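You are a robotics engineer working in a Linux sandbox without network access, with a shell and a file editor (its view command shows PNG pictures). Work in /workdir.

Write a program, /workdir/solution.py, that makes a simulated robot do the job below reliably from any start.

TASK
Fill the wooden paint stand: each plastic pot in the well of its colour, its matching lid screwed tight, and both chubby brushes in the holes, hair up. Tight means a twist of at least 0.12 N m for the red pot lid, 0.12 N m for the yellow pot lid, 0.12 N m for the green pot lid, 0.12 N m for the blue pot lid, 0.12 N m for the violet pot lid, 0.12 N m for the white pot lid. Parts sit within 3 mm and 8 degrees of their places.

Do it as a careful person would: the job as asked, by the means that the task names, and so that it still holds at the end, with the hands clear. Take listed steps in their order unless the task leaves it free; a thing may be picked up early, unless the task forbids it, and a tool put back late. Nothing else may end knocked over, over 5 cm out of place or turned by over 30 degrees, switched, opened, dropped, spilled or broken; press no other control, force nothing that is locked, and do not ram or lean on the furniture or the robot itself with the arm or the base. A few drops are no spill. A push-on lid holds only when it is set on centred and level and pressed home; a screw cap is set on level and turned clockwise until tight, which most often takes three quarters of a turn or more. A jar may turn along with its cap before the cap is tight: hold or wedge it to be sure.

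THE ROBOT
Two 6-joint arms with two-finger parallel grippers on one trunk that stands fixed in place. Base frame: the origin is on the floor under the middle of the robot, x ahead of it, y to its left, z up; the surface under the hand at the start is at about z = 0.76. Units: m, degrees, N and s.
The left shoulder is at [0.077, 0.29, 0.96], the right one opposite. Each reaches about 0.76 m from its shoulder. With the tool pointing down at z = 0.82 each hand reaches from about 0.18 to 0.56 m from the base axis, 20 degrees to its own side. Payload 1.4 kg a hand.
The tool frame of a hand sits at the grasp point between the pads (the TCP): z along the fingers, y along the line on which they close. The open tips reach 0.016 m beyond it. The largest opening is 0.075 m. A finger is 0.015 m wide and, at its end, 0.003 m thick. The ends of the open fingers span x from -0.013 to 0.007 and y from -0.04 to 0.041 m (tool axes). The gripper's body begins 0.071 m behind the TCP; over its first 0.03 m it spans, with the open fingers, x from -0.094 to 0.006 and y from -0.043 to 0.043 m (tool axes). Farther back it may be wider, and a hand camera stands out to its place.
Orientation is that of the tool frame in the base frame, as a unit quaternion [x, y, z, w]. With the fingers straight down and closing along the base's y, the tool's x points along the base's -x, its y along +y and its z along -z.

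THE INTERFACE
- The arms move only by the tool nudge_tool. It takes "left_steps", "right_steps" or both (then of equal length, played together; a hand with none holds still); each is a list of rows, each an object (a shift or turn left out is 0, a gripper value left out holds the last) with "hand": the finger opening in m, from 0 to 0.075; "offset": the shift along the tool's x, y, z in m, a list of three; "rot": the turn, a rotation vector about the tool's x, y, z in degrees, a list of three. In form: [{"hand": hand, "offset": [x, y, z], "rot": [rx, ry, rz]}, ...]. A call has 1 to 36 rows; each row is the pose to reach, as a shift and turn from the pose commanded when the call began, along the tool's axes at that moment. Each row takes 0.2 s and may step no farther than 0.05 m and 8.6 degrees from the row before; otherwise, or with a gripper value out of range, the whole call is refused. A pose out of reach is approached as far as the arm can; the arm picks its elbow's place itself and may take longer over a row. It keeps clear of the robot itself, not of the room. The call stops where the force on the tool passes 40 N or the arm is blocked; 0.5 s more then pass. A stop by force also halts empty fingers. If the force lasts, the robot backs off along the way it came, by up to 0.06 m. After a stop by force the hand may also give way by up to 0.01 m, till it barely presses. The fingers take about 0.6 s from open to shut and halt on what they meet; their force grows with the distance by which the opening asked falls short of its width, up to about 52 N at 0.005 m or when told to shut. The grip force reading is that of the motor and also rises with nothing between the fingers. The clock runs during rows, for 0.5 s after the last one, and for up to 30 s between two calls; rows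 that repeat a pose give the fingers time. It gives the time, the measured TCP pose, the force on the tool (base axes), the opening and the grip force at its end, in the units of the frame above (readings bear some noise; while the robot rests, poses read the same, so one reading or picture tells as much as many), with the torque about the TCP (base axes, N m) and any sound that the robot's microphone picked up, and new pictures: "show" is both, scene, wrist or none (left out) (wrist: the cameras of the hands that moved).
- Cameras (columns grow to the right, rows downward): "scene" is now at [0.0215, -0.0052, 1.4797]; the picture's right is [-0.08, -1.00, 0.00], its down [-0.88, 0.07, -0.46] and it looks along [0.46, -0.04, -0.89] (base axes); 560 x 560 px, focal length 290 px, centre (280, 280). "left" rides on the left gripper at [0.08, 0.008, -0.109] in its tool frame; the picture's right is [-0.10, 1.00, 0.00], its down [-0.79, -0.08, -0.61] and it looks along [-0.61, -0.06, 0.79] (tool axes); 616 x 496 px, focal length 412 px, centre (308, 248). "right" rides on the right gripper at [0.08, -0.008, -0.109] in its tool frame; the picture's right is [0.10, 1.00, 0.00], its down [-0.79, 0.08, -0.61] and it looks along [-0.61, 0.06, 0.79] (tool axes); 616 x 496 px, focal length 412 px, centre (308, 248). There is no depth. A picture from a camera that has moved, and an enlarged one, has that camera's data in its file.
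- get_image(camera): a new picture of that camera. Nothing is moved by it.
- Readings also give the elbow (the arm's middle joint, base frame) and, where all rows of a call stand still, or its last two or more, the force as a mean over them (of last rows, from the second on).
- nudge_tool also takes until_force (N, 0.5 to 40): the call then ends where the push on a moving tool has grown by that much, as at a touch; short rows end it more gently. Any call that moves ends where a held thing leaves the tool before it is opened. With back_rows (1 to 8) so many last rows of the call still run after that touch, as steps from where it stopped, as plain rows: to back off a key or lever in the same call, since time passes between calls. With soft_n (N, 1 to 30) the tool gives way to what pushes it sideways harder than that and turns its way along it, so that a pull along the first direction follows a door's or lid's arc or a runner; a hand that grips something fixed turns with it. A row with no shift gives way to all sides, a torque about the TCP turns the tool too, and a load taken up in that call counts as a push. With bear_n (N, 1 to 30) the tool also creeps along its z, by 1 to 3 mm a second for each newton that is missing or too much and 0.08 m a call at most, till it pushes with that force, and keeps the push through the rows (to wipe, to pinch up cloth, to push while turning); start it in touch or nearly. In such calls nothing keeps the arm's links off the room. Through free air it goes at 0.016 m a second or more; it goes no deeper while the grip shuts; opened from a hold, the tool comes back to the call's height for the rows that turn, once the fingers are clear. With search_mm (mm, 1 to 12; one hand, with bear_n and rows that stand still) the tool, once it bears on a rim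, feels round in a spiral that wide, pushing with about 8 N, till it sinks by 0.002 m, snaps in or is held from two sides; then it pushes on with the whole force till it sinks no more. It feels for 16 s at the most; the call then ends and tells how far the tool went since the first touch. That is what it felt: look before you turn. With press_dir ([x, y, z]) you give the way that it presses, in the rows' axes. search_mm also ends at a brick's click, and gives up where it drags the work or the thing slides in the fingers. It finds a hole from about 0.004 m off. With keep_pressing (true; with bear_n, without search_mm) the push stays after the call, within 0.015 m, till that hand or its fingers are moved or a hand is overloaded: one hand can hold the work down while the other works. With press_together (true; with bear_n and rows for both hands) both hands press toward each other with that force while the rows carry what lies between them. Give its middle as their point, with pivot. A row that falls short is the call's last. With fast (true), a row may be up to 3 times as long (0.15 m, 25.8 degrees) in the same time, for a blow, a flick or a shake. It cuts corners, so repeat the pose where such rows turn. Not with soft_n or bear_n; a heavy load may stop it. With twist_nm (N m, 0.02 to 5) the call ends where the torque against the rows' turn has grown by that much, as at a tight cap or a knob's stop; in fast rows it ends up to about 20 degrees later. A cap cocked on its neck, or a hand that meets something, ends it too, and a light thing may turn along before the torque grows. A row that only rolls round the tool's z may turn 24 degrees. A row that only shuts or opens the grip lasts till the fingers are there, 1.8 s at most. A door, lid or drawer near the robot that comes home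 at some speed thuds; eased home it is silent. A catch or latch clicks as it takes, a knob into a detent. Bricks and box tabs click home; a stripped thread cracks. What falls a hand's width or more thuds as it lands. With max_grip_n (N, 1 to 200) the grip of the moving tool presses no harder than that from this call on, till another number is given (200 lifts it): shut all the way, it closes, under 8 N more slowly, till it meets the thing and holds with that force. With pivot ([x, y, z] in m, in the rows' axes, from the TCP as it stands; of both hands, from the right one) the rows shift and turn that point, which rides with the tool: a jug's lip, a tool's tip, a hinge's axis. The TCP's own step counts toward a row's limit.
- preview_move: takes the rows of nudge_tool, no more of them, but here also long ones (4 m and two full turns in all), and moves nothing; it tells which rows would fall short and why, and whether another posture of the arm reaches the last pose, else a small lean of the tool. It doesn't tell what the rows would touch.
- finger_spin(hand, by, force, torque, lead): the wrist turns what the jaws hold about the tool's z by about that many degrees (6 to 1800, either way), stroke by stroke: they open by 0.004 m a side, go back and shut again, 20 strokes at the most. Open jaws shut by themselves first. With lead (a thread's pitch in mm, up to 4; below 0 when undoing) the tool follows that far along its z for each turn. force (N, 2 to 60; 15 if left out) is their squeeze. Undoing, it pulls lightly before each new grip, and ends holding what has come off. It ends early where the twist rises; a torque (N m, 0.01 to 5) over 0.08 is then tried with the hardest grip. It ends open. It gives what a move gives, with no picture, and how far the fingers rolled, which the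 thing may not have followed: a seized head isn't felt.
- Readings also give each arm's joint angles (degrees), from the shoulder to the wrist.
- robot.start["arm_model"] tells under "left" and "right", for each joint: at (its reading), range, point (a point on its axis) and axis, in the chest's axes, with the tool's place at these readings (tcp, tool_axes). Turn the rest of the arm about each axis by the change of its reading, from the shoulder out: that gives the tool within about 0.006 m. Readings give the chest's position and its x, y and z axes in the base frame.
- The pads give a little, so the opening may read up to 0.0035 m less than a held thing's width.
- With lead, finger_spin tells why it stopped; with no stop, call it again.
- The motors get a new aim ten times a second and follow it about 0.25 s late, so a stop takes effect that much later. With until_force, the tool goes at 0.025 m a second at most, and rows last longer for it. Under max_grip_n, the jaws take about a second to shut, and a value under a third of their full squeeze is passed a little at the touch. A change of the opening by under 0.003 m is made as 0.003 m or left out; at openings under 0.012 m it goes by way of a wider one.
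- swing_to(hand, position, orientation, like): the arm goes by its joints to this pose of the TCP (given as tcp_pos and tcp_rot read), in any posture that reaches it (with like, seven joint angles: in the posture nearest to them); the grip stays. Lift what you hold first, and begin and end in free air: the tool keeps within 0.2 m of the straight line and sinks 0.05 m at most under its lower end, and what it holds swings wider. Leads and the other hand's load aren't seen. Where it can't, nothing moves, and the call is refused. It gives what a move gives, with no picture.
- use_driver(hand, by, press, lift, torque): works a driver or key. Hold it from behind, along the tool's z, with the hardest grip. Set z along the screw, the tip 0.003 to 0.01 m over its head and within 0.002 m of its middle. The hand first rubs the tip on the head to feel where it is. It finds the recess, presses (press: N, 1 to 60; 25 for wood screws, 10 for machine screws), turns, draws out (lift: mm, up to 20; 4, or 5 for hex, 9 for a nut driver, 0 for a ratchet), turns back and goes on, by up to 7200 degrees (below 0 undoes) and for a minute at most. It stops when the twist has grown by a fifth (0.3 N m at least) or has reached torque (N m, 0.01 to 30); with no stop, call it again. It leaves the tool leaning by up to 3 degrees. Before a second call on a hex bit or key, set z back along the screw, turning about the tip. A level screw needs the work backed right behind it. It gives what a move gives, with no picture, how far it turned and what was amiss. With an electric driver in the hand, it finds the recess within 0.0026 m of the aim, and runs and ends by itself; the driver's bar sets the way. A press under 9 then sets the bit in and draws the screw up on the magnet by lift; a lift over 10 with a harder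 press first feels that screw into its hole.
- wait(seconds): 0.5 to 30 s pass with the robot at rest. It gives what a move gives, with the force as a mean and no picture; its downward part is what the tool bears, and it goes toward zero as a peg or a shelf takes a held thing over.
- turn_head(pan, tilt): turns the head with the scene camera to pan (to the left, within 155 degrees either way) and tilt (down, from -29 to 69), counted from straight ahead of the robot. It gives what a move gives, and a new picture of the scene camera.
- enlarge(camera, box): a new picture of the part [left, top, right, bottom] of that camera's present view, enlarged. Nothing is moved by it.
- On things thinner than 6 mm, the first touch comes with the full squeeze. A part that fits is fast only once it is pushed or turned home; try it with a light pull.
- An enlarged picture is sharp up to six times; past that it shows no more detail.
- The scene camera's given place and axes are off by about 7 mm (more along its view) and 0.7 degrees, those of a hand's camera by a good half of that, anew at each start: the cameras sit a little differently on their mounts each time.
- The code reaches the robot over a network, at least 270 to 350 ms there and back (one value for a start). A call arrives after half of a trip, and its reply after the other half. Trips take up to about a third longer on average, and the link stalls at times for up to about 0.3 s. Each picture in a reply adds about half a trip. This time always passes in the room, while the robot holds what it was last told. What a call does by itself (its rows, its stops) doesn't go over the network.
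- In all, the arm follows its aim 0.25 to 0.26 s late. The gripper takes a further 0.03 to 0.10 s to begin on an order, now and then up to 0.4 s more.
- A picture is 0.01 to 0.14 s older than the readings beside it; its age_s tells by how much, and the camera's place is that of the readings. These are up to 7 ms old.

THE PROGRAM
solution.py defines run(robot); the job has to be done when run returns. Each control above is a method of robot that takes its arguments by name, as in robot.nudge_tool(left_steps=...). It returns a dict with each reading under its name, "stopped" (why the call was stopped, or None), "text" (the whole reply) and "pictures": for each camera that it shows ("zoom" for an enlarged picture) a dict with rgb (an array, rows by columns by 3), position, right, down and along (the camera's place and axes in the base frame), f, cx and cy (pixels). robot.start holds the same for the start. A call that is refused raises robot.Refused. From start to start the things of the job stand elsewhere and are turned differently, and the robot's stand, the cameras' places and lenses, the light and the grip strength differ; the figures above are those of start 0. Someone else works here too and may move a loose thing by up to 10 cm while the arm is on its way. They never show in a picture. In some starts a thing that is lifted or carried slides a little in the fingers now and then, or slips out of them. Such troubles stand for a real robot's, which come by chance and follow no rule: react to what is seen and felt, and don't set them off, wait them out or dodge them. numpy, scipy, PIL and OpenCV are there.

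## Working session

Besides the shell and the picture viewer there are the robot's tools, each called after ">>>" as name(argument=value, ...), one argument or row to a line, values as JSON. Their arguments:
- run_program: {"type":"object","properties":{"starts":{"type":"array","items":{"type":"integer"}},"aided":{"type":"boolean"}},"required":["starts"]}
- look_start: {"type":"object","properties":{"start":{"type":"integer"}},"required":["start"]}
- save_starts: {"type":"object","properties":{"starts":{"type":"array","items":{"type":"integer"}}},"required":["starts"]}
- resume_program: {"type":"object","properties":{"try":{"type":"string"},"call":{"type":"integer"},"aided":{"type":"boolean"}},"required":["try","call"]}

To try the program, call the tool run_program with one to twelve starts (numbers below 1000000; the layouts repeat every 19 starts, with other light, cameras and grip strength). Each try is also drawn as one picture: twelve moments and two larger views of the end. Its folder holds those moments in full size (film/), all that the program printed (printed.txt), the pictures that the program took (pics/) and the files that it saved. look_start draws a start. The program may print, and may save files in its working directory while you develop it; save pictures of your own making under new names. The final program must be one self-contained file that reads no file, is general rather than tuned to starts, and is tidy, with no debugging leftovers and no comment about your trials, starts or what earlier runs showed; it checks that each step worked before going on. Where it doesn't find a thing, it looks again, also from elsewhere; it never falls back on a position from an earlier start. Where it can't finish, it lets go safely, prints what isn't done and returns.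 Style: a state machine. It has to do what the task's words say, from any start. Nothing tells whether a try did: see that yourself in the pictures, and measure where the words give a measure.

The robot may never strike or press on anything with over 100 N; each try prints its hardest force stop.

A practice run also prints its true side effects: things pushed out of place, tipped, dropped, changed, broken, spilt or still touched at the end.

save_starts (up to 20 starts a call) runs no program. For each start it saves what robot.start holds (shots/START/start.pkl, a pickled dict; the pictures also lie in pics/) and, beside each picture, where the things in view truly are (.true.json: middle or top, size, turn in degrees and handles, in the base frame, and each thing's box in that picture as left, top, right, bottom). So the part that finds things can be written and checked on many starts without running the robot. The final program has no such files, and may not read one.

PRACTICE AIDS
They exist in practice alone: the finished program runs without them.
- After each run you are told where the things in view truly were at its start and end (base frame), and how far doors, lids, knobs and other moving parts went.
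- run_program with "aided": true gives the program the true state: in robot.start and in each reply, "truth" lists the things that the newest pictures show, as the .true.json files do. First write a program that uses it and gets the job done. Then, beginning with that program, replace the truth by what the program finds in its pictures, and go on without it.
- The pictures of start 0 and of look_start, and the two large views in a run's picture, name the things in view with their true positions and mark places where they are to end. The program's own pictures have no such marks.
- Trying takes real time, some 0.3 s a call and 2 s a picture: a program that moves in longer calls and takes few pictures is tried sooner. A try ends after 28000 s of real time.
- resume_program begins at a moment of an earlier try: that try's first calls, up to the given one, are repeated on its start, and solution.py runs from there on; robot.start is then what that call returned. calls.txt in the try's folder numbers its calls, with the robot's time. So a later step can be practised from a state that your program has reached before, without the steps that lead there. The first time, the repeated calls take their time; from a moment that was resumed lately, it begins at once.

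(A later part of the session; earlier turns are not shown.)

```bash
cd /workdir && cat see.py
```

```text
from hand import *

# ---------------------------------------------------------------- pictures

HUES = {'red': (358, 13, 24), 'green': (136, 30, 46), 'blue': (223, 10, 17), 'violet': (265, 15, 25)}
WOOD = np.array([0.725, 0.61, 0.433])


class View:
    """A picture with its camera's true pose."""

    def __init__(self, picture, camera, in_front=(), gains=1):
        self.rgb = picture['rgb'] * np.float32(gains / 255)
        self.camera, self.focal = camera, picture['f']
        self.centre = np.array([picture['cx'], picture['cy']]) - 0.5
        self.hsv = cv2.split(cv2.cvtColor(cv2.GaussianBlur(self.rgb, (0, 0), 0.8), cv2.COLOR_RGB2HSV))
        self.maps = {}
        self.open = np.zeros(self.rgb.shape[:2], np.float32)
        self.open[2:-2, 2:-2] = 1
        self.hide(in_front)

    def hide(self, parts):
        for corners in parts:
            cv2.fillConvexPoly(self.open, cv2.convexHull(self.pixels(corners).round().astype(np.int32)), 0)

    def behind(self, things):
        """A copy without what some things hide."""
        view = copy(self)
        view.open = self.open.copy()
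        view.hide(apply(thing.pose, thing.outline() * 1.12) for thing in things)
        return view

    def of(self, thing, others):
        """A copy without what is hidden by those of the others that are nearer than a thing."""
        return self.behind(other for other in others if norm((other.pose - self.camera)[:2, 3]) < norm((thing.pose - self.camera)[:2, 3]))

    @property
    def eye(self):
        return self.camera[:3, 3]

    def pixels(self, points):
        p = apply(inv(self.camera), points)
        return p[..., :2] / np.maximum(p[..., 2:], 0.005) * self.focal + self.centre

    def rays(self, pixels):
        flat = (pixels - self.centre) / self.focal
        return np.concatenate([flat, np.ones_like(flat[..., :1])], -1) @ self.camera[:3, :3].T

    def scale(self, point):
        """Pixels to a metre at a point."""
        return self.focal / max(apply(inv(self.camera), point)[2], 0.02)

    def at_height(self, points, height):
        """The points, moved along their lines of sight to a height."""
        return self.eye + (points - self.eye) * ((height - self.eye[2]) / (points[..., 2] - self.eye[2]))[..., None]

    def sample(self, image, pixels):
        pixels = pixels.astype(np.float32)
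        return cv2.remap(image, pixels[..., 0], pixels[..., 1], cv2.INTER_LINEAR)

    def like(self, paint):
        """For each pixel, 0 to 1: how much it looks like a paint, or like two joined by |, mostly the first."""
        if paint not in self.maps:
            hue, saturation, value = self.hsv

            def near(middle, inner, outer):
                return ramp(np.abs((hue - middle + 180) % 360 - 180), outer, inner)

            if '|' in paint:
                mostly, partly = paint.split('|')
                found = np.maximum(self.like(mostly), 0.8 * self.like(partly))
            elif paint == 'white':
                found = ramp(saturation - 0.15 * near(196, 14, 24), 0.32, 0.17) * ramp(value, 0.18, 0.3)
            elif paint == 'metal':
                found = ramp(saturation, 0.34, 0.22) * ramp(value, 0.1, 0.18)
            elif paint == 'yellow':
                found = near(51, 11, 17) * ramp(saturation, 0.55, 0.68) * ramp(value, 0.15, 0.25)
            elif paint == 'wood':
                found = near(35, 12, 20) * ramp(saturation, 0.18, 0.26) * ramp(saturation, 0.72, 0.62) * ramp(value, 0.1, 0.2)
            elif paint == 'table':
                found = near(196, 8, 14) * ramp(saturation, 0.5, 0.7)
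            else:
                found = near(*HUES[paint]) * ramp(saturation, 0.25, 0.42) * ramp(value, 0.04, 0.09)
            self.maps[paint] = found.astype(np.float32)
        return self.maps[paint]


class Camera:
    def __init__(self, robot, name):
        self.robot, self.name, self.first = robot, name, robot.start['pictures'][name]
        self.gains = np.ones(3)

    def balance(self, view, stand):
        """Takes out the colour cast that a view shows on the stand's wood, unless that is no wood at all."""
        pixels = view.pixels(apply(stand, np.vstack([circle(0.03) + [*well, 0] for well in WELLS.values()])))
        gains = self.gains * WOOD / (np.median(view.sample(view.rgb, pixels[None])[0], 0) + 1e-3)
        if gains.max() < min(1.6 * gains.min(), 2):
            self.gains = gains

    def shows(self, place, in_front, points):
        """For each point, 0 to 1: whether a picture from a pose would show it."""
        view = View(self.first, place, in_front)
        return view.sample(view.open, view.pixels(points).reshape(-1, points.shape[-2], 2)).reshape(points.shape[:-1])

    def view(self, place, around=None, in_front=()):
        """A new picture from this true pose, enlarged around some points if any are given."""
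        if around is None:
            return View(self.robot.get_image(camera=self.name)['pictures'][self.name], place, in_front, self.gains)
        pixels, size = View(self.first, place).pixels(around), np.array(self.first['rgb'].shape[1::-1])
        half = np.clip(np.ptp(pixels, axis=0) / size, 0.15, 1).max() * size / 2
        middle = np.clip((pixels.min(0) + pixels.max(0)) / 2, half, size - half)
        frame = np.r_[middle - half, middle + half].round().astype(int).tolist()
        return View(self.robot.enlarge(camera=self.name, box=frame)['pictures']['zoom'], place, in_front, self.gains)


def contrast(a, b, clear=0.06):
    """0 to 1: how clearly two colours differ."""
    step = norm(a - b) / (norm(a + b) / 2 + 0.2)
    return step**2 / (step**2 + clear**2)


# ---------------------------------------------------------------- what things look like


class StandLooks:
    """The top of the stand: coloured rings and dark holes in wood. Face 0 is the background."""

    SPAN = 0.3
    MIDDLES = np.array([(*place, 0) for place in (*WELLS.values(), *HOLES)])
    RADII = np.array([0.025] * len(WELLS) + [0.00675] * len(HOLES))
    FACES = np.r_[2 + np.arange(len(WELLS)), 0, 0]
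    paints = [None, 'wood', *WELLS]

    def faces_met(self, eye, rays):
        met = eye - rays * eye[2] / rays[..., 2:]
        gaps = norm(met[..., None, :] - self.MIDDLES) - self.RADII
        return np.where(gaps.min(-1) < 0, self.FACES[gaps.argmin(-1)], (np.abs(met[..., :2]) < STAND_HALF).all(-1))

    def contour(self, eye):
        rims = [circle(radius) + middle for radius, middle in zip(self.RADII, self.MIDDLES)]
        corners = np.array([[1, 1, 0], [-1, 1, 0], [-1, -1, 0], [1, -1, 0]]) * np.r_[STAND_HALF, 0]
        sides = np.roll(corners, 1, 0) - corners
        edges = corners + np.linspace(0.04, 0.96, 24)[:, None, None] * sides
        return np.vstack([*rims, *edges]), np.vstack([np.cross(Z, circle(1))] * len(rims) + [unit(sides)] * len(edges))


class RoundLooks:
    """Stacked cylinders as (low, high, radius in mm, paint), each with a side and an end face. Face 0 is the background."""

    SPAN = 0.018

    def __init__(self, parts):
        self.low, self.high, self.radius = np.array([part[:3] for part in parts]).T / 1000
        self.paints = [None, *(part[3] for part in parts for _ in range(2))]

    def cast(self, eye, rays):
        """How far along each ray the thing is met, and the face there."""
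        o, d = eye[..., None, :], rays[..., None, :]
        a, b = (d[..., :2] ** 2).sum(-1) + 1e-15, (o[..., :2] * d[..., :2]).sum(-1)
        square = b * b - a * ((o[..., :2] ** 2).sum(-1) - self.radius**2)
        root = np.sqrt(np.maximum(square, 0))
        to_low, to_high = ((z - o[..., 2]) / (d[..., 2] + 1e-15) for z in (self.low, self.high))
        side, end = (-b - root) / a, np.minimum(to_low, to_high)
        met = np.maximum(side, end)
        met = np.where((square > 0) & (met < np.minimum((root - b) / a, np.maximum(to_low, to_high))), met, np.inf)
        part, met = met.argmin(-1), met.min(-1)
        at_end = np.take_along_axis(end > side, part[..., None], -1)[..., 0]
        return met, np.where(np.isfinite(met), 1 + 2 * part + at_end, 0)

    def faces_met(self, eye, rays):
        return self.cast(eye, rays)[1]

    def contour(self, eye):
        """Points and directions of the rims and flanks that can be seen."""
        points, directions = [], []
        for low, high, radius in zip(self.low, self.high, self.radius):
            for z in sorted({round(low, 4), round(high, 4)}):
                points.append(circle(radius, z, int(radius / 0.0003)))
                directions.append(unit(np.cross(Z, points[-1])))
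            for sign in (1, -1):
                a = np.arctan2(eye[1], eye[0]) + sign * np.arccos(radius / max(radius, norm(eye[:2])))
                points.append(radius * np.array([np.cos(a), np.sin(a), 0]) + np.arange(low + 0.0008, high, 0.0015)[:, None] * Z)
                directions.append(0 * points[-1] + Z)
        points, directions = np.vstack(points), np.vstack(directions)
        seen = self.cast(eye, points - eye)[0] > 1 - 0.0006 / norm(eye)
        return points[seen], directions[seen]


def looks_of(thing):
    colour = thing.colour
    label = [] if colour == 'white' else [(-14.3, 4.6, 17.91, f'{colour}|white')]
    body = [(-19, -17.3, 16.4, 'white'), (-17.3, 6.8, 17.9, 'white'), *label]
    return RoundLooks({
        'pot': body + [(6.8, 17.3, 15.9, 'white'), (17.29, 17.31, 14.3, colour)],
        'jar': body + [(6.8, 9.2, 15.9, 'white'), (9.2, 20.7, 18.15, colour)],
        'lid': [(-6, 5.6, 18.1, colour)],
        'brush': [(-78, -76.5, 5, 'wood'), (-76.5, 28, 5.9, 'wood'), (28, 53.5, 5.5, 'metal'), (53.5, 68, 5.2, 'wood')],
    }[thing.kind])


# ---------------------------------------------------------------- fitting looks to pictures


def spread(shifts, degrees):
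    return np.r_[np.broadcast_to(shifts, 3), np.radians(np.broadcast_to(degrees, 3))]


def find_edges(view, looks, place, reach, grain):
    """Contour points, the edges found across them, their normals, merits and weights; the reach counts in grains."""
    eye = apply(inv(place), view.eye)
    points, directions = looks.contour(eye)
    pixels = view.pixels(apply(place, points))
    normals = unit(view.pixels(apply(place, points + 1e-4 * directions)) - pixels)[:, ::-1] * [1, -1]

    def across(image, offsets):
        return view.sample(image, pixels[:, None] + grain * normals[:, None] * offsets[..., None])

    before, after = (looks.faces_met(eye, view.rays(pixels + k * grain * normals) @ place[:3, :3]) for k in (-1.5, 1.5))
    keep = (before != after) & (across(view.open, np.array([-4, 0, 4])).min(1) > 0.9)
    points, pixels, normals, before, after = (a[keep] for a in (points, pixels, normals, before, after))
    if not keep.any():
        return points, pixels, normals, np.zeros(0), np.zeros(0)
    steps, each = np.arange(-reach - 2, reach + 2.5), np.arange(len(points))
    likes = np.array([across(view.like(paint or looks.paints[1]), steps) for paint in looks.paints])
    first, second = likes[before, each], likes[after, each]
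    first, second = (np.where(face[:, None] > 0, 0.2 + 0.8 * own, 1 - 0.6 * other)
                     for face, own, other in ((before, first, second), (after, second, first)))
    colours = across(view.rgb, steps)
    merit = first[:, :-4] * second[:, 4:] * contrast(colours[:, 3:-1], colours[:, 1:-3])
    weight = np.array([0.3 if looks.paints[a] == looks.paints[b] else 1 for a, b in zip(before, after)])
    best = (merit * (1 - 0.4 * (steps[2:-2] / (reach + 1)) ** 2)).argmax(1)
    offset, fine = steps[2:-2][best], np.arange(-2, 2.1, 0.5)
    for _ in range(2):
        slope = (np.diff(across(view.rgb, offset[:, None] + fine), axis=1) ** 2).sum(2) + 1e-9
        offset = offset + slope @ (fine[1:] - 0.25) / slope.sum(1)
    return points, pixels + grain * normals * offset[:, None], normals, merit[each, best], weight


def fit(views, looks, guess, leeway, axes=np.eye(3), reach=0.003):
    """Moves a pose onto the edges in some views, with a leeway along and about the given axes.

    Each view may show the thing a little larger or smaller, and those after the first also a little shifted.
    Gives the pose, the share of the contour that lies on edges and the number of points that do.
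    """
    centre, frame = guess[:3, 3], pose(axes, guess[:3, 3])
    scales = [view.scale(centre) for view in views]
    grains = [max(1, 0.00022 * scale) for scale in scales]
    sights = [along(centre - view.eye, centre)[:3, :3] for view in views]
    for i, view in enumerate(views):
        leeway = np.r_[leeway, [0.001 if i else 1e-6] * 2, norm(centre - view.eye) * (0.6 / scales[i] + 0.00005) / looks.SPAN]
    x, nudges = np.zeros(len(leeway)), 1e-6 * np.eye(len(leeway) + 1, len(leeway), -1)

    def placed(x):
        return frame @ twist(x) @ inv(frame) @ guess

    def shown(x, i):
        return shift(x[..., 6 + 3 * i:9 + 3 * i] @ sights[i].T) @ placed(x)

    for steps in np.geomspace(np.clip(reach * scales[0] / grains[0], 3, 18), 2, 5).round():
        found = [find_edges(view, looks, shown(x, i), steps, grains[i]) for i, view in enumerate(views)]
        merits, shares = (np.concatenate([edges[k] for edges in found]) for k in (3, 4))
        for _ in range(3):
            misses = np.hstack([((views[i].pixels(apply(shown(x + nudges, i), points)) - edges) * normals).sum(-1) / grains[i]
                                for i, (points, edges, normals, *_) in enumerate(found)])
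            slopes = (misses[1:] - misses[0]) * 1e6
            weights = shares * merits / (1 + (misses[0] / (steps / 3)) ** 2) / (steps / 2) ** 2
            x = x - np.linalg.solve(slopes * weights @ slopes.T + np.diag(leeway**-2.0), slopes @ (weights * misses[0]) + x / leeway**2)
    support = shares * ramp(merits, 0.05, 0.3) * ramp(np.abs(misses[0]), 2.2, 0.8)
    owner = np.concatenate([np.full(len(edges[0]), i) for i, edges in enumerate(found)])
    return placed(x), np.mean([support[owner == i].sum() / max(shares[owner == i].sum(), 24) for i in range(len(views))]), support.sum()


def match_round(view, looks, centre, axes, span):
    """For each axis: the best pose within a span across the line of sight, and how well its paints agree."""
    cell, half = 0.0016, 20
    count = int(span / cell)
    steps = np.arange(-half - count, half + count + 1) * cell
    grid = apply(along(centre - view.eye, centre), np.stack(np.meshgrid(steps, steps, [0]), -1)[:, :, 0])
    middle, inner = slice(count, len(steps) - count), slice(half, len(steps) - half)
    places = along(axes, centre)
    met = looks.faces_met(apply(inv(places), view.eye)[:, None, None], (grid[middle, middle] - view.eye) @ places[:, None, :3, :3])
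    pixels = view.pixels(grid)
    seen = view.sample(view.open, pixels)

    def total(regions, image):
        windows = sliding_window_view(image, met.shape[1:]).reshape(-1, met[0].size)
        return regions.reshape(len(axes), -1).astype(np.float32) @ windows.T

    paints = sorted(set(looks.paints[1:]))
    likes = [view.sample(view.like(paint), pixels) * seen for paint in paints]
    regions = [np.array([own == paint for own in looks.paints])[met] for paint in paints]
    areas = np.array([total(region, seen) for region in regions]) + 1e-3
    shares = np.array([total(region, like) for region, like in zip(regions, likes)]) / areas
    around = maximum_filter(met > 0, (1, 5, 5)) & (met == 0)
    spill = total(around, np.max([like * (0.4 if paint == 'white' and len(paints) > 1 else 1)
                                  for paint, like in zip(paints, likes) if '|' not in paint], 0)) / (total(around, seen) + 1e-3)
    shown = areas.sum(0) / (met > 0).sum((1, 2))[:, None]
    colours = view.sample(view.rgb, pixels)
    steps = np.maximum(*(contrast(np.roll(colours, 1, k), np.roll(colours, -1, k), 0.1) for k in (0, 1)))
    border = maximum_filter(met > 0, (1, 3, 3)) & maximum_filter(met == 0, (1, 3, 3))
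    edges = total(border, steps * seen) / (total(border, seen) + 1e-3)
    painted = (shares * areas**0.7).sum(0) / (areas**0.7).sum(0) - 0.4 * spill
    merits = painted * (0.3 + 0.7 * ramp(edges, 0.1, 0.8)) * ramp(shown, 0.2, 0.6)
    return along(axes, grid[inner, inner].reshape(-1, 3)[merits.argmax(1)]), merits.max(1)


def match_brush(view, places):
    """For each pose: how well a wooden handle with a metal ferrule stands out there."""
    spine = apply(places, np.r_[-0.075, np.linspace(-0.072, 0.024, 13), np.linspace(0.032, 0.05, 4)][:, None] * Z)
    side = unit(np.cross(places[:, None, :3, 2], spine - view.eye))
    side[:, 0] = places[:, :3, 2]

    def at(image, offset):
        return view.sample(image, view.pixels(spine + offset * side))

    flanks = [contrast(at(view.rgb, 0.003 * sign), at(view.rgb, 0.008 * sign)) for sign in (1, -1)]
    flanks[0][:, 0] = 1
    seen = at(view.open, 0)
    handle, ferrule = (((at(view.like(paint), 0) * np.minimum(*flanks) - 0.3) * seen)[:, part].sum(1) / np.maximum(seen[:, part].sum(1), least)
                       for paint, part, least in (('wood', slice(14), 5), ('metal', slice(14, 18), 2)))
    return np.sqrt(np.maximum((handle + 0.3) * (ferrule + 0.3), 0))


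def agreement(view, thing, places):
    """For each pose: how well the thing's paints agree with a view."""
    if thing.kind == 'brush':
        return match_brush(view, places)
    return np.hstack([match_round(view, looks_of(thing), place[:3, 3], place[None, :3, 2], 0.002)[1] for place in places])


def best_fit(views, thing, places, merits, odds, leeway, axes=np.eye(3), count=4):
    """Fits the most promising of some poses; gives the best pose and its merit.

    A pose ranks higher the more of the pictures it explains and the better its odds are.
    """
    radius, low, high = SIZES[thing.kind]

    def rank(places, merits, views):
        slants = np.radians([angle(places[..., :3, 2], view.eye - places[..., :3, 3]) for view in views])
        return (merits + odds(places) - 0.2) * (np.pi * radius * np.abs(np.cos(slants)) + 2 * (high - low) * np.sin(slants)).mean(0) ** 0.5

    found, ranks = [], rank(places, merits, views[:1])
    while len(found) < count and ranks.max() > 0:
        guess = places[ranks.argmax()]
        ranks[(angle(places[:, :3, 2], guess[:3, 2]) < 12) & (norm(places[:, :3, 3] - guess[:3, 3]) < 0.005)] = 0
        if len(views) > 1:
            depths = np.linspace(-0.015, 0.015, 11)
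            deeper = shift(depths[:, None] * unit(guess[:3, 3] - views[0].eye)) @ guess
            guess = deeper[(agreement(views[1], thing, deeper) - 5 * np.abs(depths)).argmax()]
        place, support, _ = fit(views, looks_of(thing), guess, leeway, axes)
        found.append((place, (support + np.mean([agreement(view, thing, place[None]) for view in views])) / 2))
    return max(found, key=lambda entry: rank(*entry, views), default=(None, 0))


# ---------------------------------------------------------------- finding things


def spot_stand(view, near, span, yaws):
    """The stand's rough pose, by its rings, within a span of a pose."""
    cell = 0.003
    steps = np.arange(-span - 0.12, span + 0.12, cell)
    grid = np.stack(np.meshgrid(steps, steps, [0], indexing='ij'), -1)[:, :, 0]
    pixels = view.pixels(apply(near, grid))
    radii = norm(np.stack(np.mgrid[-11:12, -11:12], -1)) * cell
    ring, around = ((np.abs(radii - r) < 0.0035).astype(np.float32) for r in (0.0215, 0.03))
    rings = [cv2.filter2D(view.sample(view.like(colour), pixels), -1, ring / ring.sum() - around / around.sum()) for colour in WELLS]
    votes = np.array([sum(np.roll(found, -np.round(middle[:2] / cell).astype(int), (0, 1))
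                          for found, middle in zip(rings, apply(spin(float(yaw)), StandLooks.MIDDLES))) for yaw in yaws])
    k, i, j = np.unravel_index(votes.argmax(), votes.shape)
    return near @ shift(grid[i, j]) @ spin(float(yaws[k]))


def find_stand(view, near, span, leeway):
    """The stand's pose as a view shows it: close to a pose or else within a span of it; None if it is not seen."""
    for wide in (False, True):
        place = spot_stand(view, near, span, range(-24, 25, 4)) if wide else near
        for reach in (0.004, 0.002):
            place, support, count = fit([view], StandLooks(), place, leeway, reach=reach)
        if support > 0.52 and count > 20:
            return place


def seeds(view, thing, low, high):
    """Where the thing may be in a level rectangle: the middles of patches of its colour, or of its ferrule."""
    paint, width, count = ('metal', 0.012, 20) if thing.kind == 'brush' else (thing.colour, 0.03, 5)
    cell = 0.002
    grid = np.stack(np.meshgrid(np.arange(low[0], high[0], cell), np.arange(low[1], high[1], cell), [0.785]), -1)[:, :, 0]
    pixels = view.pixels(grid)
    found = view.sample(view.like(paint) * view.open, pixels)
    strength = np.subtract(*(cv2.GaussianBlur(found, (0, 0), k * width / cell) for k in (0.3, 0.9)))
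    peaks = (strength == maximum_filter(strength, int(1.2 * width / cell))) & (strength > 0.08)
    return grid[peaks][np.argsort(-strength[peaks])[:count]]


def resting(view, thing, places, floor):
    """Poses, moved along the line of sight till the thing rests on a floor."""
    depth = places[..., 2, 3] - apply(places, thing.outline())[..., 2].min(-1)
    return pose(places[..., :3, :3], view.at_height(places[..., :3, 3], floor + depth))


def askew(places):
    """Degrees from standing or lying."""
    return np.abs((angle(places[..., :3, 2], Z) + 45) % 90 - 45)


def floor_under(view, thing, place, stand):
    """The height of what a thing rests on: the stand, a wooden board, rests on that or, also if it leans, the table."""
    if (np.abs(apply(inv(stand), place[:3, 3])[:2]) < STAND_HALF).all():
        return STAND_TOP
    pixels = view.pixels(circle(0.03, BOARD) + place[:3, 3] * [1, 1, 0])
    wood, table = (view.sample(view.like(paint), pixels[None]).sum() for paint in ('wood', 'table'))
    if wood < max(table, 8) or askew(place) > 9:
        return TABLE
    return ON_RESTS - thing.radius if thing.kind == 'brush' else BOARD


def find_on(views, thing, points, floor, known=None):
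    """The pose and merit of a thing that rests on a floor near some points of the first view, or as it is known to."""
    view = views[0]
    if thing.kind == 'brush':
        nudges = shift(np.array([(0, y, z - FERRULE) for y in (-0.002, 0, 0.002) for z in (-0.004, 0, 0.004)]))
        lying = spin(np.arange(0, 360, 2.0)[:, None]) @ spin(90.0, Y) @ nudges
        places = (shift(view.at_height(np.array(points), floor + thing.radius))[:, None, None] @ lying).reshape(-1, 4, 4)
        merits, turns = match_brush(view, places), [1.5, 1.5, 10]
    else:
        axes = directions([0, 14, 27], 14) if thing.kind == 'lid' else directions([0, 20, 90, 160, 180], 15)
        places, merits = match_round(view, looks_of(thing), view.at_height(points[0], floor + SIZES[thing.kind][2]), axes, 0.02)
        places, turns = resting(view, thing, places, floor), 9

    def odds(places):
        changed = 0 if known is None else ramp(angle(places[..., :3, 2], known[:3, 2]), 10, 40) + ramp(norm((places - known)[..., :3, 3]), 0.004, 0.016)
        return -0.05 * ramp(askew(places), 5, 12) - 0.1 * (places[..., 2, 2] < -0.5) - 0.05 * changed

    if known is not None:
        places, merits = np.r_[[known], places], np.r_[2, merits]
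    return best_fit(views, thing, places, merits, odds, spread([0.005, 0.005, 0.002 * len(views) ** 2], turns), count=5)


def seat(view, thing, place, floor):
    """A pose from a single view, made to rest on a floor, and upright if it nearly is."""
    flat = angle(place[:3, 2], Z) < 7
    place = resting(view, thing, along(Z, place[:3, 3]) if flat else place, floor)
    return fit([view], looks_of(thing), place, spread([0.02, 0.02, 0.0015], 0.1 if flat else [2, 2, 5]), reach=0.0015)[0]


def find_at(view, thing, seed, stand, known=None):
    """The pose and merit of a thing that rests near a point of a view from above."""
    place, merit = find_on([view], thing, [seed], floor_under(view, thing, shift(seed), stand), known)
    if place is None:
        return None, 0
    floor = floor_under(view, thing, place, stand)
    return seat(view, thing, place, floor), merit * ramp(abs(Thing(thing.kind, None, place).bottom() - floor), 0.03, 0.012)


def find_standing(view, thing):
    """The exact pose of a thing that stands on the table; several starts keep a label's stripes from passing for its rims."""
    place = resting(view, thing, shift(thing.pose[:3, 3]), TABLE)
    guesses = shift(np.linspace(-0.006, 0.006, 9)[:, None] * unit((place[:3, 3] - view.eye) * [1, 1, 0])) @ place
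    fits = [fit([view], looks_of(thing), guess, spread([0.02, 0.02, 0.0015], 0.1), reach=0.001) for guess in guesses]
    return max(fits, key=lambda entry: entry[1])[0]


def right_way_up(view, place):
    """A lid's pose, turned over unless the face in view is plain where it is the top and ringed where it is the hollow."""
    side = np.sign(apply(inv(place), view.eye)[2])
    rings = np.array([view.pixels(apply(place, circle(radius, 0.0058 * side))) for radius in np.linspace(0.009, 0.017, 16)])
    light, seen = view.sample(view.hsv[2], rings), view.sample(view.open, rings).min(0)
    hollow = np.median(seen * np.ptp(light, axis=0) / (light.mean(0) + 0.01)) > 0.28
    return place if hollow == (side < 0) else place @ pose(DOWN)


def find_again(views, thing):
    """The pose and merit of a thing that should rest about where it was."""
    points = [thing.mark]
    if thing.kind == 'brush':
        points += list(seeds(views[0], thing, thing.mark - 0.035, thing.mark + 0.035)[:4])
    return find_on(views, thing, points, thing.bottom(), thing.pose)


def find_near(views, thing, guess, leeway, hand):
    """The pose and merit of a thing that is held close to a pose; it may have turned between the pads of a hand."""
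    axes, pads = hand[:3, :3], hand @ shift(0.01 * Z)
    gripped = apply(inv(guess), pads[:3, 3]) * Z

    def turned(degrees):
        return pads @ spin(degrees, Y) @ inv(pads) @ guess

    def odds(places):
        change = angle(places[..., :3, 2], guess[:3, 2])
        return -0.12 * ramp(change, 0, 24) - 0.05 * ramp(change, 24, 70) - 4 * norm(apply(places, gripped) - apply(guess, gripped))

    if thing.kind == 'brush':
        slides = np.array([a * axes[:, 1] + b * np.cross(axes[:, 1], guess[:3, 2]) + c * guess[:3, 2] for a, b, c in product(
            np.linspace(-1, 1, 5) * leeway[1], np.linspace(-0.005, 0.005, 5), np.linspace(-0.016, 0.016, 9))])
        places = (shift(slides)[:, None] @ turned(np.arange(-60, 61, 1.5))).reshape(-1, 4, 4)
        merits = np.mean([match_brush(view, places) for view in views], 0)
    else:
        fans = turned(np.arange(-75, 76, 3.0).reshape(3, -1))
        places, merits = map(np.concatenate, zip(*(match_round(views[0], looks_of(thing), fan[:, :3, 3].mean(0), fan[:, :3, 2], 0.01)
                                                   for fan in fans)))
    return best_fit(views, thing, np.r_[[guess], places], np.r_[2, merits], odds, leeway, axes)


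def find_home(views, thing, home):
    """The pose and merit of a thing that should stand in its place in the stand, where it can only lean."""
    foot = home @ shift((SIZES[thing.kind][1] + 0.01) * Z)
    if thing.kind == 'brush':
        for view in views:
            view.hide([apply(foot, np.r_[circle(0.008, -0.012), circle(0.008, HOLE_DEPTH - 0.01)])])
    places = shift(foot[:3, 3]) @ along(directions([0, 2, 4], 2), np.zeros(3)) @ inv(foot) @ home
    place = places[sum(agreement(view, thing, places) for view in views).argmax()]
    place, support, _ = fit(views, looks_of(thing), place, spread([0.003, 0.003, 0.001], 3), reach=0.002)
    return place, (support + np.mean([agreement(view, thing, place[None]) for view in views])) / 2
```

```bash
cd /workdir && sed -n 1,400p job.py
```

```text
from see import *

# ---------------------------------------------------------------- what is known of the table

TRUNK = Solid(box((-0.2, -0.45, 0.7), (0.168, 0.45, 0.89)))
STRIP_HALF = 0.12
USUAL_MERIT = {'pot': 0.88, 'lid': 0.92, 'jar': 0.86, 'brush': 0.84}


def credit(thing, merit):
    """Above 0 where a match in a wide view is good enough to be believed."""
    return merit - USUAL_MERIT[thing.kind] + 0.26


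def stands_at(thing, spot):
    return norm(thing.pose[:3, 3] - spot[:3, 3]) < 0.02 and angle(thing.pose[:3, 2], Z) < 10


def hole_of(home):
    return home[:3, 3] * [1, 1, 0] + STAND_TOP * Z


class Table:
    """The stand and the things of the job. The bench is the place where the stand was first seen."""

    def __init__(self, stand):
        self.bench = self.stand = stand
        self.paints = {colour: [Thing('pot', colour, None), Thing('lid', colour, None)] for colour in WELLS}
        self.brushes = [Thing('brush', 'chubby', None) for _ in HOLES]
        self.rests = {}

    def things(self):
        return [thing for group in (*self.paints.values(), self.brushes) for thing in group]

    def placed(self, *but):
        return [thing for thing in self.things() if thing.pose is not None and thing not in but]

    def obstacles(self, *but):
        """The trunk, the stand, whatever lies beyond the things of the job, the brushes' rests and those things."""
        stand = Solid(apply(self.stand, box((*-STAND_HALF, TABLE - STAND_TOP), (*STAND_HALF, 0))))
        farthest = max([0.09] + [apply(inv(self.bench), thing.pose[:3, 3])[0] for thing in self.placed()])
        clutter = Solid(apply(self.bench, box((farthest + 0.045, -0.7, -0.03), (0.7, 0.7, 0.012))))
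        return [TRUNK, stand, clutter, *(rest for pair in self.rests.values() for rest in pair), *self.placed(*but)]

    def note(self, thing, place):
        """Records where a thing rests; under a brush that lies high there are two wooden rests."""
        thing.pose = place
        if thing.kind == 'brush' and place is not None and abs(place[2, 3] - ON_RESTS) < 0.007:
            frame = pose(np.array([place[:3, 2], np.cross(Z, place[:3, 2]), Z]).T, place[:3, 3] * [1, 1, 0])
            self.rests[thing] = [Solid(apply(frame, box((x - 0.005, -0.015, TABLE), (x + 0.005, 0.015, 0.782)))) for x in (-0.061, 0.019)]

    def taken(self, point, *but):
        """Whether a known thing is at a point."""
        return any(thing.distance(point) < 0.006 for thing in self.placed(*but))

    def homes(self, thing):
        """The places in the stand that are meant for a thing."""
        if thing.kind == 'brush':
            return [self.stand @ shift([*hole, -SIZES['brush'][1] - HOLE_DEPTH]) for hole in HOLES]
        return [self.stand @ shift([*WELLS[thing.colour], -SIZES['pot'][1] - WELL_DEPTH])]

    def strip(self):
        """Places on the free strip of the table between the boards, and how handy each is."""
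        front = np.clip(0.26 - self.bench[0, 3], -0.135, -0.115)
        ways = np.array(list(product(front + np.arange(0, 0.21, 0.04), np.linspace(-STRIP_HALF, STRIP_HALF, 25), [TABLE - STAND_TOP])))
        places = self.bench @ shift(ways)
        free = self.obstacles()[1].distance(places[:, :3, 3] + 0.01 * Z) > 0.035
        return places[free], front - ways[free, 0]

    def spot(self, thing, wanted_y):
        """A pose for a thing to stand on the free strip."""
        places, handy = self.strip()
        places = places @ shift(-SIZES[thing.kind][1] * Z)
        room = np.min([other.distance(places[:, :3, 3]) for other in self.placed(thing)], 0, initial=1)
        return places[(handy + 10 * np.minimum(room, 0.075) - np.abs(places[:, 1, 3] - wanted_y)).argmax()]


# ---------------------------------------------------------------- the job

LID_SET, LID_TIGHT, NECK_DEPTH = 0.019, 0.015, 0.006
TABLE_TURN, AIR_TURN = 520, 150
STOP_TWIST, SLIP_TWIST = 0.42, 0.27
CLOSE_MERIT, HELD_MERIT = 0.52, 0.35
PUSH = np.linspace(0.1, 1, 8)[:, None] * [0, 0, -3.5]
RUB = PUSH[-1] + (np.sin(np.radians(np.arange(45, 361, 45)))[:, None] * circle(1.8, 0, 6)[:3, None]).reshape(-1, 3)
PATIENCE = 9
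HEAD_LEEWAY = spread(0.01, [0.7, 0.7, 1.4])
CLEAR_SIGHT = np.array([-0.3, 0, 0.95])
CALIBRATION_VIEWS = [(0, 0, 0, 0.27), (70, 15, 60, 0.24), (0, 25, 0, 0.21), (-70, 15, -60, 0.24), (0, 15, 90, 0.19), (20, 15, -90, 0.19)]


class Job:
    def __init__(self, robot):
        self.robot = robot
        readings = dict(robot.start)
        self.arms = [Arm(robot, side, readings) for side in ('left', 'right')]
        self.cameras = {name: Camera(robot, name) for name in ('scene', 'left', 'right')}
        self.table = self.head = self.task = None
        self.calibrated, self.done, self.covered, self.tight = set(), set(), set(), set()
        self.troubles, self.barren, self.widths = Counter(), [], {'pot': [], 'lid': []}
        self.dice = np.random.default_rng(0)

    def other(self, arm):
        return self.arms[arm is self.arms[0]]

    def holder(self, thing):
        return next((arm for arm in self.arms if arm.load is thing), None)

    def obstacles(self, arm, *but):
        """What an arm has to keep clear of, the other arm included."""
        for each in self.arms:
            if each.load:
                each.load.pose = each.load_pose
        return (self.table.obstacles(arm.load, *but) if self.table else [TRUNK]) + [Solid(part) for part in self.other(arm).parts()]

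    def travel(self, arm, goal):
        arm.travel(arm.way_to(goal, self.obstacles(arm)))

    def park(self, arm):
        arm.park(self.obstacles(arm))

    def varied(self, merits):
        """The merits, shaken up after trouble so that another way gets its turn."""
        return merits + 0.12 * min(self.troubles[self.task], 4) * self.dice.random(merits.shape)

    # ------------------------------------------------------------ looking

    def view(self, name, camera, around, arms, parts):
        """A view, enlarged around some points, in which some arms and parts hide what lies behind them."""
        depth = 1 if around is None else apply(inv(camera), around.mean(0))[2] + 0.005
        limbs = [filled(part, 0.008) for arm in arms for part in arm.parts()]
        limbs = [points[(0.02 < ahead) & (ahead < depth)] for points in limbs for ahead in [apply(inv(camera), points)[:, 2]]]
        return self.cameras[name].view(camera, around, [part for part in parts + limbs if len(part) > 2])

    def look(self, arm, around=None):
        arm.settle()
        return self.view(arm.side, arm.camera, around, [self.other(arm)], arm.parts()[:5])

    def look_down(self, around):
        return self.view('scene', self.head, around, self.arms, [TRUNK.corners])

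    def look_at(self, arm, thing, margin):
        return self.look(arm, (apply(thing.pose, thing.outline())[:, None] + circle(margin, 0, 4)).reshape(-1, 3))

    def go_over(self, arm, point, yaw, lean, toward, height):
        """Brings a camera over a point, or as near as the arm can."""
        root = arm.model.root[:3, 3]
        bearing = np.degrees(np.arctan2(*(point - root)[1::-1]))
        tool = spin(bearing + toward) @ spin(-lean, Y) @ spin(yaw - toward) @ pose(DOWN)
        sight = apply(tool, unit(CLEAR_SIGHT))
        tool = shift(point + sight * height / sight[2] - apply(tool, arm.model.mount[:3, 3])) @ tool
        while arm.model.margin(tool) < 4 and norm(tool[:2, 3] - root[:2]) > 0.2:
            tool[:2, 3] += 0.01 * unit(root[:2] - tool[:2, 3])
        self.travel(arm, tool)

    def go_to_see(self, arm, thing, points, eye, near, tilts):
        """Brings a camera to see some points at a thing from another side than an eye does, with the arm close to a pose."""
        target, mount, ways = points.mean(0), arm.model.mount, directions(tilts, 15)
        sight = pose(along(CLEAR_SIGHT, np.zeros(3))[:3, :3], mount[:3, 3])
        tools = along(-ways, target)[:, None] @ SPINS[::2] @ shift(-0.21 * Z) @ inv(sight)
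        rays = points + np.linspace(0.1, 0.9, 17)[:, None, None, None] * (target + 0.21 * ways[:, None] - points)
        open_air = ramp(np.min([obstacle.distance(rays.reshape(-1, 3)) for obstacle in self.obstacles(arm, thing)], 0), 0, 0.008)
        seen = open_air.reshape(rays.shape[:-1]).min(0)[:, None] * self.cameras[arm.side].shows(mount, hand_parts(arm.opening)[:5], apply(inv(tools), points))
        if thing.kind == 'brush':
            axis = thing.pose[:3, 2]
            apart = 90 - np.abs(90 - angle(np.cross(ways, axis), np.cross(eye - target, axis)))
            sides = ramp(apart, 10, 55) * ramp(norm(np.cross(ways, axis)), 0.4, 0.85)
        else:
            sides = ramp(angle(ways, eye - target), 10, 38)
        merits = self.varied(4 * seen.mean(-1) + 2 * sides[:, None] - 0.3 * norm(arm.model.joints(tools) - arm.model.joints(near)))
        usable = (arm.model.margin(tools) > 4) & (seen.mean(-1) > 0.4)
        tools = tools[usable][np.argsort(-merits[usable])]
        for first in range(0, len(tools), 60):
            free = clearance(tools[first:first + 60], arm.outline(), self.obstacles(arm), BOARD, 0.03) > 0.022
            for tool in tools[first:first + 60][free][:6]:
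                path = arm.way_to(tool, self.obstacles(arm))
                if path is not None:
                    return arm.travel(path)
        raise Trouble(f'the {arm.side} hand finds no place to look from')

    def anchor(self, view):
        """How far a view's camera is off, by the stand that it shows; None if that is not where it should be."""
        seen = find_stand(view, self.table.stand, 0.03, spread(0.003, [0.3, 0.3, 0.6]))
        if seen is not None and norm(seen[:3, 3] - self.table.stand[:3, 3]) < 0.015:
            return self.table.stand @ inv(seen)

    def missed(self, thing):
        """Forgets a thing that a close look does not show, unless it is felt in a hand; gives the trouble."""
        if not self.holder(thing):
            self.barren.append(Thing(thing.kind, thing.colour, thing.pose))
            thing.pose = None
        return Trouble(f'the {thing} is not seen where it should be')

    def find_resting(self, views, thing):
        """Updates where a thing rests, if close views show it; tells whether they do."""
        place, merit = find_again(views, thing)
        for mate in self.table.paints.get(thing.colour, []):
            if mate is not thing and not self.holder(mate) and merit < 0.8:
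                mates_place, mates_merit = find_on(views, mate, [thing.mark], thing.bottom())
                if mates_merit > max(merit + 0.18, 0.75):
                    mate.pose, thing.pose = mates_place, None
                    raise Trouble(f'what was taken for the {thing} is the {mate}')
        if merit > CLOSE_MERIT:
            place = right_way_up(views[0], place) if thing.kind == 'lid' else place
            stands = thing.kind != 'brush' and angle(place[:3, 2], Z) < 7
            self.table.note(thing, aligned(thing.pose, shift(place[:3, 3]) if stands else place))
        return merit > CLOSE_MERIT

    def find_held(self, views, holder, leeway):
        """Updates where a thing is in a hand, if close views show it; tells whether they do."""
        thing = holder.load
        holder.check_grip(thing)
        place, merit = find_near(views, thing, holder.load_pose, leeway, holder.tool)
        if merit > HELD_MERIT:
            thing.pose = aligned(holder.load_pose, place)
        return merit > HELD_MERIT

    def measure_load(self, arm):
        """Checks the grip; a brush lies in line with the hand's camera, which cannot tell how it has turned."""
        arm.check_grip(arm.load)
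        arm.load.pose = arm.load_pose
        if arm.load.kind != 'brush':
            self.find_held([self.look_at(arm, arm.load, 0.01)], arm, spread([0.002, 0.001, 0.002], [1, 5, 1]))
            arm.grip = inv(arm.tool) @ arm.load.pose

    def views_of_brush(self, arm, brush, hole, eye):
        """Two views, set right by the stand, of an upright brush and its hole: from another side than an eye's, and from a third."""
        stand_end = apply(self.table.stand, box((-0.06, -0.115, 0.002), (0.06, -0.08, 0.002))[::2])
        points, views = np.r_[apply(brush.pose, np.linspace(-0.05, 0.03, 6)[:, None] * Z), hole + circle(0.025, 0.002, 4), stand_end], []
        for _ in range(4):
            self.go_to_see(arm, brush, points, eye, arm.tool, (35, 45, 55, 65))
            view = self.look(arm, hole + box((-0.07, -0.07, -0.01), (0.07, 0.07, 0.13)))
            error, eye = self.anchor(view.behind([*self.done, brush])), view.eye
            if error is not None:
                view.camera = error @ view.camera
                views.append(view.of(brush, self.done))
            if len(views) == 2:
                self.park(arm)
                return views
        raise Trouble('the stand is not where it was')

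    def confirm(self, areas):
        """Confirms the things where they were, in views of level areas; forgets those that are gone."""
        table = self.table
        planted = [brush for brush in table.placed() if brush.kind == 'brush' and brush.pose[2, 2] > 0.9]
        for thing in table.placed(*self.done, *planted, *(arm.load for arm in self.arms)):
            view = min(areas, key=lambda area: norm(area[1].mean(0) - thing.pose[:3, 3]))[0]
            place, merit = find_at(view, thing, thing.mark, table.stand, thing.pose)
            table.note(thing, place if credit(thing, merit) > 0.03 else None)

    def search(self, areas):
        """Seeks the things whose places are not known, in views of level areas."""
        for colour, group in self.table.paints.items():
            lost = [thing for thing in group if thing.pose is None]
            if colour in self.covered and len(lost) == len(group):
                kinds = ['jar'] if colour in self.tight else ['jar', 'pot', 'lid']
                found = self.candidates(areas, [Thing(kind, colour, None) for kind in kinds])
                if found:
                    kinds = ['jar'] if max(found, key=found.get).kind == 'jar' else ['pot', 'lid']
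                    group[:] = lost = [Thing(kind, colour, None) for kind in kinds]
            self.assign(lost, areas)
        self.assign([brush for brush in self.table.brushes if brush.pose is None], areas)

    def candidates(self, areas, sought):
        """Matches for things of one colour where no known thing is, and how believable each is."""
        found = {}
        for (view, corners), kind in product(areas, sorted({thing.kind for thing in sought})):
            for seed in seeds(view, Thing(kind, sought[0].colour, None), corners.min(0), corners.max(0)):
                if not self.table.taken(seed):
                    thing = Thing(kind, sought[0].colour, None)
                    thing.pose, merit = find_at(view, thing, seed, self.table.stand)
                    if credit(thing, merit) > 0 and not any(map(thing.overlaps, self.table.placed())):
                        doubt = sum(str(other) == str(thing) and other.distance(thing.pose[:3, 3]) < 0.02 for other in self.barren)
                        found[thing] = credit(thing, merit) - 0.12 * doubt
        return {thing: belief for thing, belief in found.items() if belief > 0}

    def assign(self, lost, areas):
        """Gives one or two lost things the matches that are the most believable together."""
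        found, kinds = self.candidates(areas, lost), Counter(thing.kind for thing in lost)
        choices = [*combinations(found, 1), *((a, b) for a, b in combinations(found, 2) if not a.overlaps(b))]
        choices = [matches for matches in choices if not Counter(match.kind for match in matches) - kinds]
        for match in max(choices, key=lambda matches: sum(map(found.get, matches)), default=()):
            self.table.note(next(thing for thing in lost if thing.kind == match.kind and thing.pose is None), match.pose)

    # ------------------------------------------------------------ getting a thing into the right grip

    def rate_at(self, arm, thing, place, grasps, *but):
        """Merit of each grasp, at each spin, of a thing that stands at a place."""
        on_strip = abs(apply(inv(self.table.bench), place[:3, 3])[1]) < STRIP_HALF + 0.005
        floor = TABLE if on_strip else np.clip(Thing(thing.kind, None, place).bottom(), TABLE, BOARD)
        return rate(arm.model, place @ SPINS @ grasps[:, None], thing.opening, self.table.obstacles(thing, *but), floor)

    def rate_load(self, arm, place, *but):
        return self.rate_at(arm, arm.load, place, inv(arm.grip)[None], *but)[0]

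    def take(self, arm, thing, tool, find, tilts):
        """Looks at a thing from two sides and grips it close to a planned pose, unless it lies otherwise than thought."""
        grasp, back = inv(thing.pose) @ tool, shift(-APPROACH * Z)

        def turned():
            return angle((thing.pose @ grasp)[:3, :3].T, tool[:3, :3].T).max()

        arm.set_opening(thing.opening)
        spine = np.linspace(*SIZES[thing.kind][1:], 8)[1:-1, None] * Z
        points = apply(thing.pose, spine) + thing.radius * directions([0, 90, 180], 90)
        self.go_to_see(arm, thing, points, apply(tool @ back, arm.model.mount[:3, 3]), tool @ back, tilts)
        aside = [view for view in [self.look_at(arm, thing, 0.025)] if find([view])]
        if turned() > 25:
            return False
        self.travel(arm, thing.pose @ grasp @ back)
        if not find([self.look_at(arm, thing, 0.012 if aside else 0.025), *aside]):
            raise self.missed(thing)
        if turned() > 12:
            return False
        arm.glide(thing.pose @ grasp @ shift(-0.035 * Z), 0.02)
        arm.glide(thing.pose @ grasp)
        arm.shut_on(thing)
        return True

    def pick_up(self, thing, prospects):
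        grasps, merits = GRASPS[thing.kind]
        totals = self.varied(np.array([self.rate_at(arm, thing, thing.pose, grasps) + (merits + prospects[arm])[:, None] for arm in self.arms]))
        if not np.isfinite(totals.max()):
            raise Trouble(f'no hand can get at the {thing}')
        side, grasp, spun = np.unravel_index(totals.argmax(), totals.shape)
        arm = self.arms[side]
        self.park(self.other(arm))
        if self.take(arm, thing, thing.pose @ SPINS[spun] @ grasps[grasp], lambda views: self.find_resting(views, thing), (0, 15, 30, 45, 55)):
            self.feel_end(arm)
            arm.move(shift(0.04 * Z) @ arm.aim, 0.008)
            self.measure_load(arm)

    def feel_end(self, arm):
        """The ends of the white jar look alike, but a lid is wider than a pot."""
        thing = arm.load
        if thing.kind in self.widths:
            self.widths[thing.kind].append(arm.opening)
        elif thing.colour == 'white':
            by_lid = arm.opening > np.mean([np.median(widths) for widths in self.widths.values()])
            if by_lid != (apply(inv(arm.grip), 0.009 * Z)[2] > 0.004):
                arm.grip = arm.grip @ pose(DOWN, sum(SIZES['jar'][1:]) * Z)

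    def meet(self, giver, prospects, sweep=0):
        """The free hand grips what the other one holds, in the air, where that one can turn it through a sweep."""
        taker, thing = self.other(giver), giver.load
        grasps, merits = GRASPS[thing.kind]
        merits, spins = merits + prospects, SPINS[::2]
        held = inv(giver.grip)
        solids = [Solid(apply(held, part)) for part in hand_parts(giver.opening)]
        tools = (spins @ grasps[np.isfinite(merits), None]).reshape(-1, 4, 4)
        gaps = np.min([clearance(tools @ shift(-back * Z), hand_outline(opening), solids, -1)
                       for back, opening in ((0, giver.opening), (0, thing.opening), (0.03, thing.opening))], 0)
        merits = np.repeat(merits[np.isfinite(merits)], len(spins)) + np.where(gaps > 0.003, 2 * ramp(gaps, 0, 0.012), -np.inf)
        best = np.argsort(-merits)[:60]
        tools, merits = tools[best], merits[best]
        x, obstacles = self.table.bench[0, 3], self.table.obstacles(thing)
        points = np.array(list(product((x - 0.12, x - 0.06, x), (-0.03, 0, 0.03), (0.87, 0.9, 0.94, 0.98))))
        places = (along(directions(range(0, 181, 30), 30), points[:, None])[:, :, None] @ spins).reshape(-1, 4, 4)
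        swept = spin(-np.arange(0, sweep + 1, 30.0)) @ held
        for tool in swept:
            places = places[(giver.model.margin(places @ tool) > 3) & (apply(places @ tool, WRIST_FROM_TOOL)[:, 2] > 0.88)]
        for tool in swept:
            places = places[clearance(places @ tool, giver.outline(), obstacles, BOARD) > 0.015]
        aims = places[:, None] @ tools
        wrists = apply(aims, WRIST_FROM_TOOL)
        margins = np.minimum(taker.model.margin(aims), giver.model.margin(places @ held)[:, None])
        apart = taker.sign * (wrists - apply(places @ held, WRIST_FROM_TOOL)[:, None])[..., 1]
        totals = self.varied(merits + 2 * ramp(margins, 3, 14) + 2 * ramp(apart, 0.1, 0.35) - 12 * places[:, None, 2, 3])
        totals[(margins < 3) | (apart < 0.12) | (wrists[..., 2] < 0.88)] = -np.inf
        for i, j in zip(*np.unravel_index(np.argsort(-totals, axis=None)[:1000], totals.shape)):
            way = aims[i, j] @ shift([0 * Z, -APPROACH * Z])
            if np.isfinite(totals[i, j]) and taker.model.margin(way[1]) > -5:
                if clearance(way, hand_outline(thing.opening), obstacles, BOARD).min() > 0.018:
                    break
        else:
            raise Trouble(f'the hands cannot meet at the {thing}')
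        self.park(taker)
        self.travel(giver, places[i] @ held)
        thing.pose = giver.load_pose
        if not self.take(taker, thing, thing.pose @ tools[j], lambda views: self.find_held(views, giver, spread(0.005, 3)), (30, 45, 60, 75, 90)):
            giver.grip = inv(giver.tool) @ thing.pose
            raise Trouble(f'the {thing} has turned in the {giver.side} hand')

    def hover(self, arm, goal, *but, height=HOVER, unveil=False):
        """Brings the load over a goal, a brush from the side; gives the goal, spun to suit.

        To unveil the goal, the load keeps as far aside as it takes for the hand's camera to see past it.
        """
        tools = goal @ SPINS @ inv(arm.grip)
        merits = self.rate_load(arm, goal, *but) - 0.03 * norm(arm.model.joints(tools) - arm.joints)
        best = self.varied(merits + np.abs(tools[:, 1, 2]) * (arm.load.kind == 'brush')).argmax()
        down = (tools[best] @ arm.model.mount)[:3, 1]
        aside = unveil * max(0.034 - 0.06 * down[2], 0) * unit(down * [1, 1, 0])
        self.park(self.other(arm))
        self.travel(arm, shift(height * Z + aside) @ tools[best])
        return goal @ SPINS[best]

    def set_down(self, arm, goal):
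        goal = self.hover(arm, goal, height=0.025)
        self.measure_load(arm)
```

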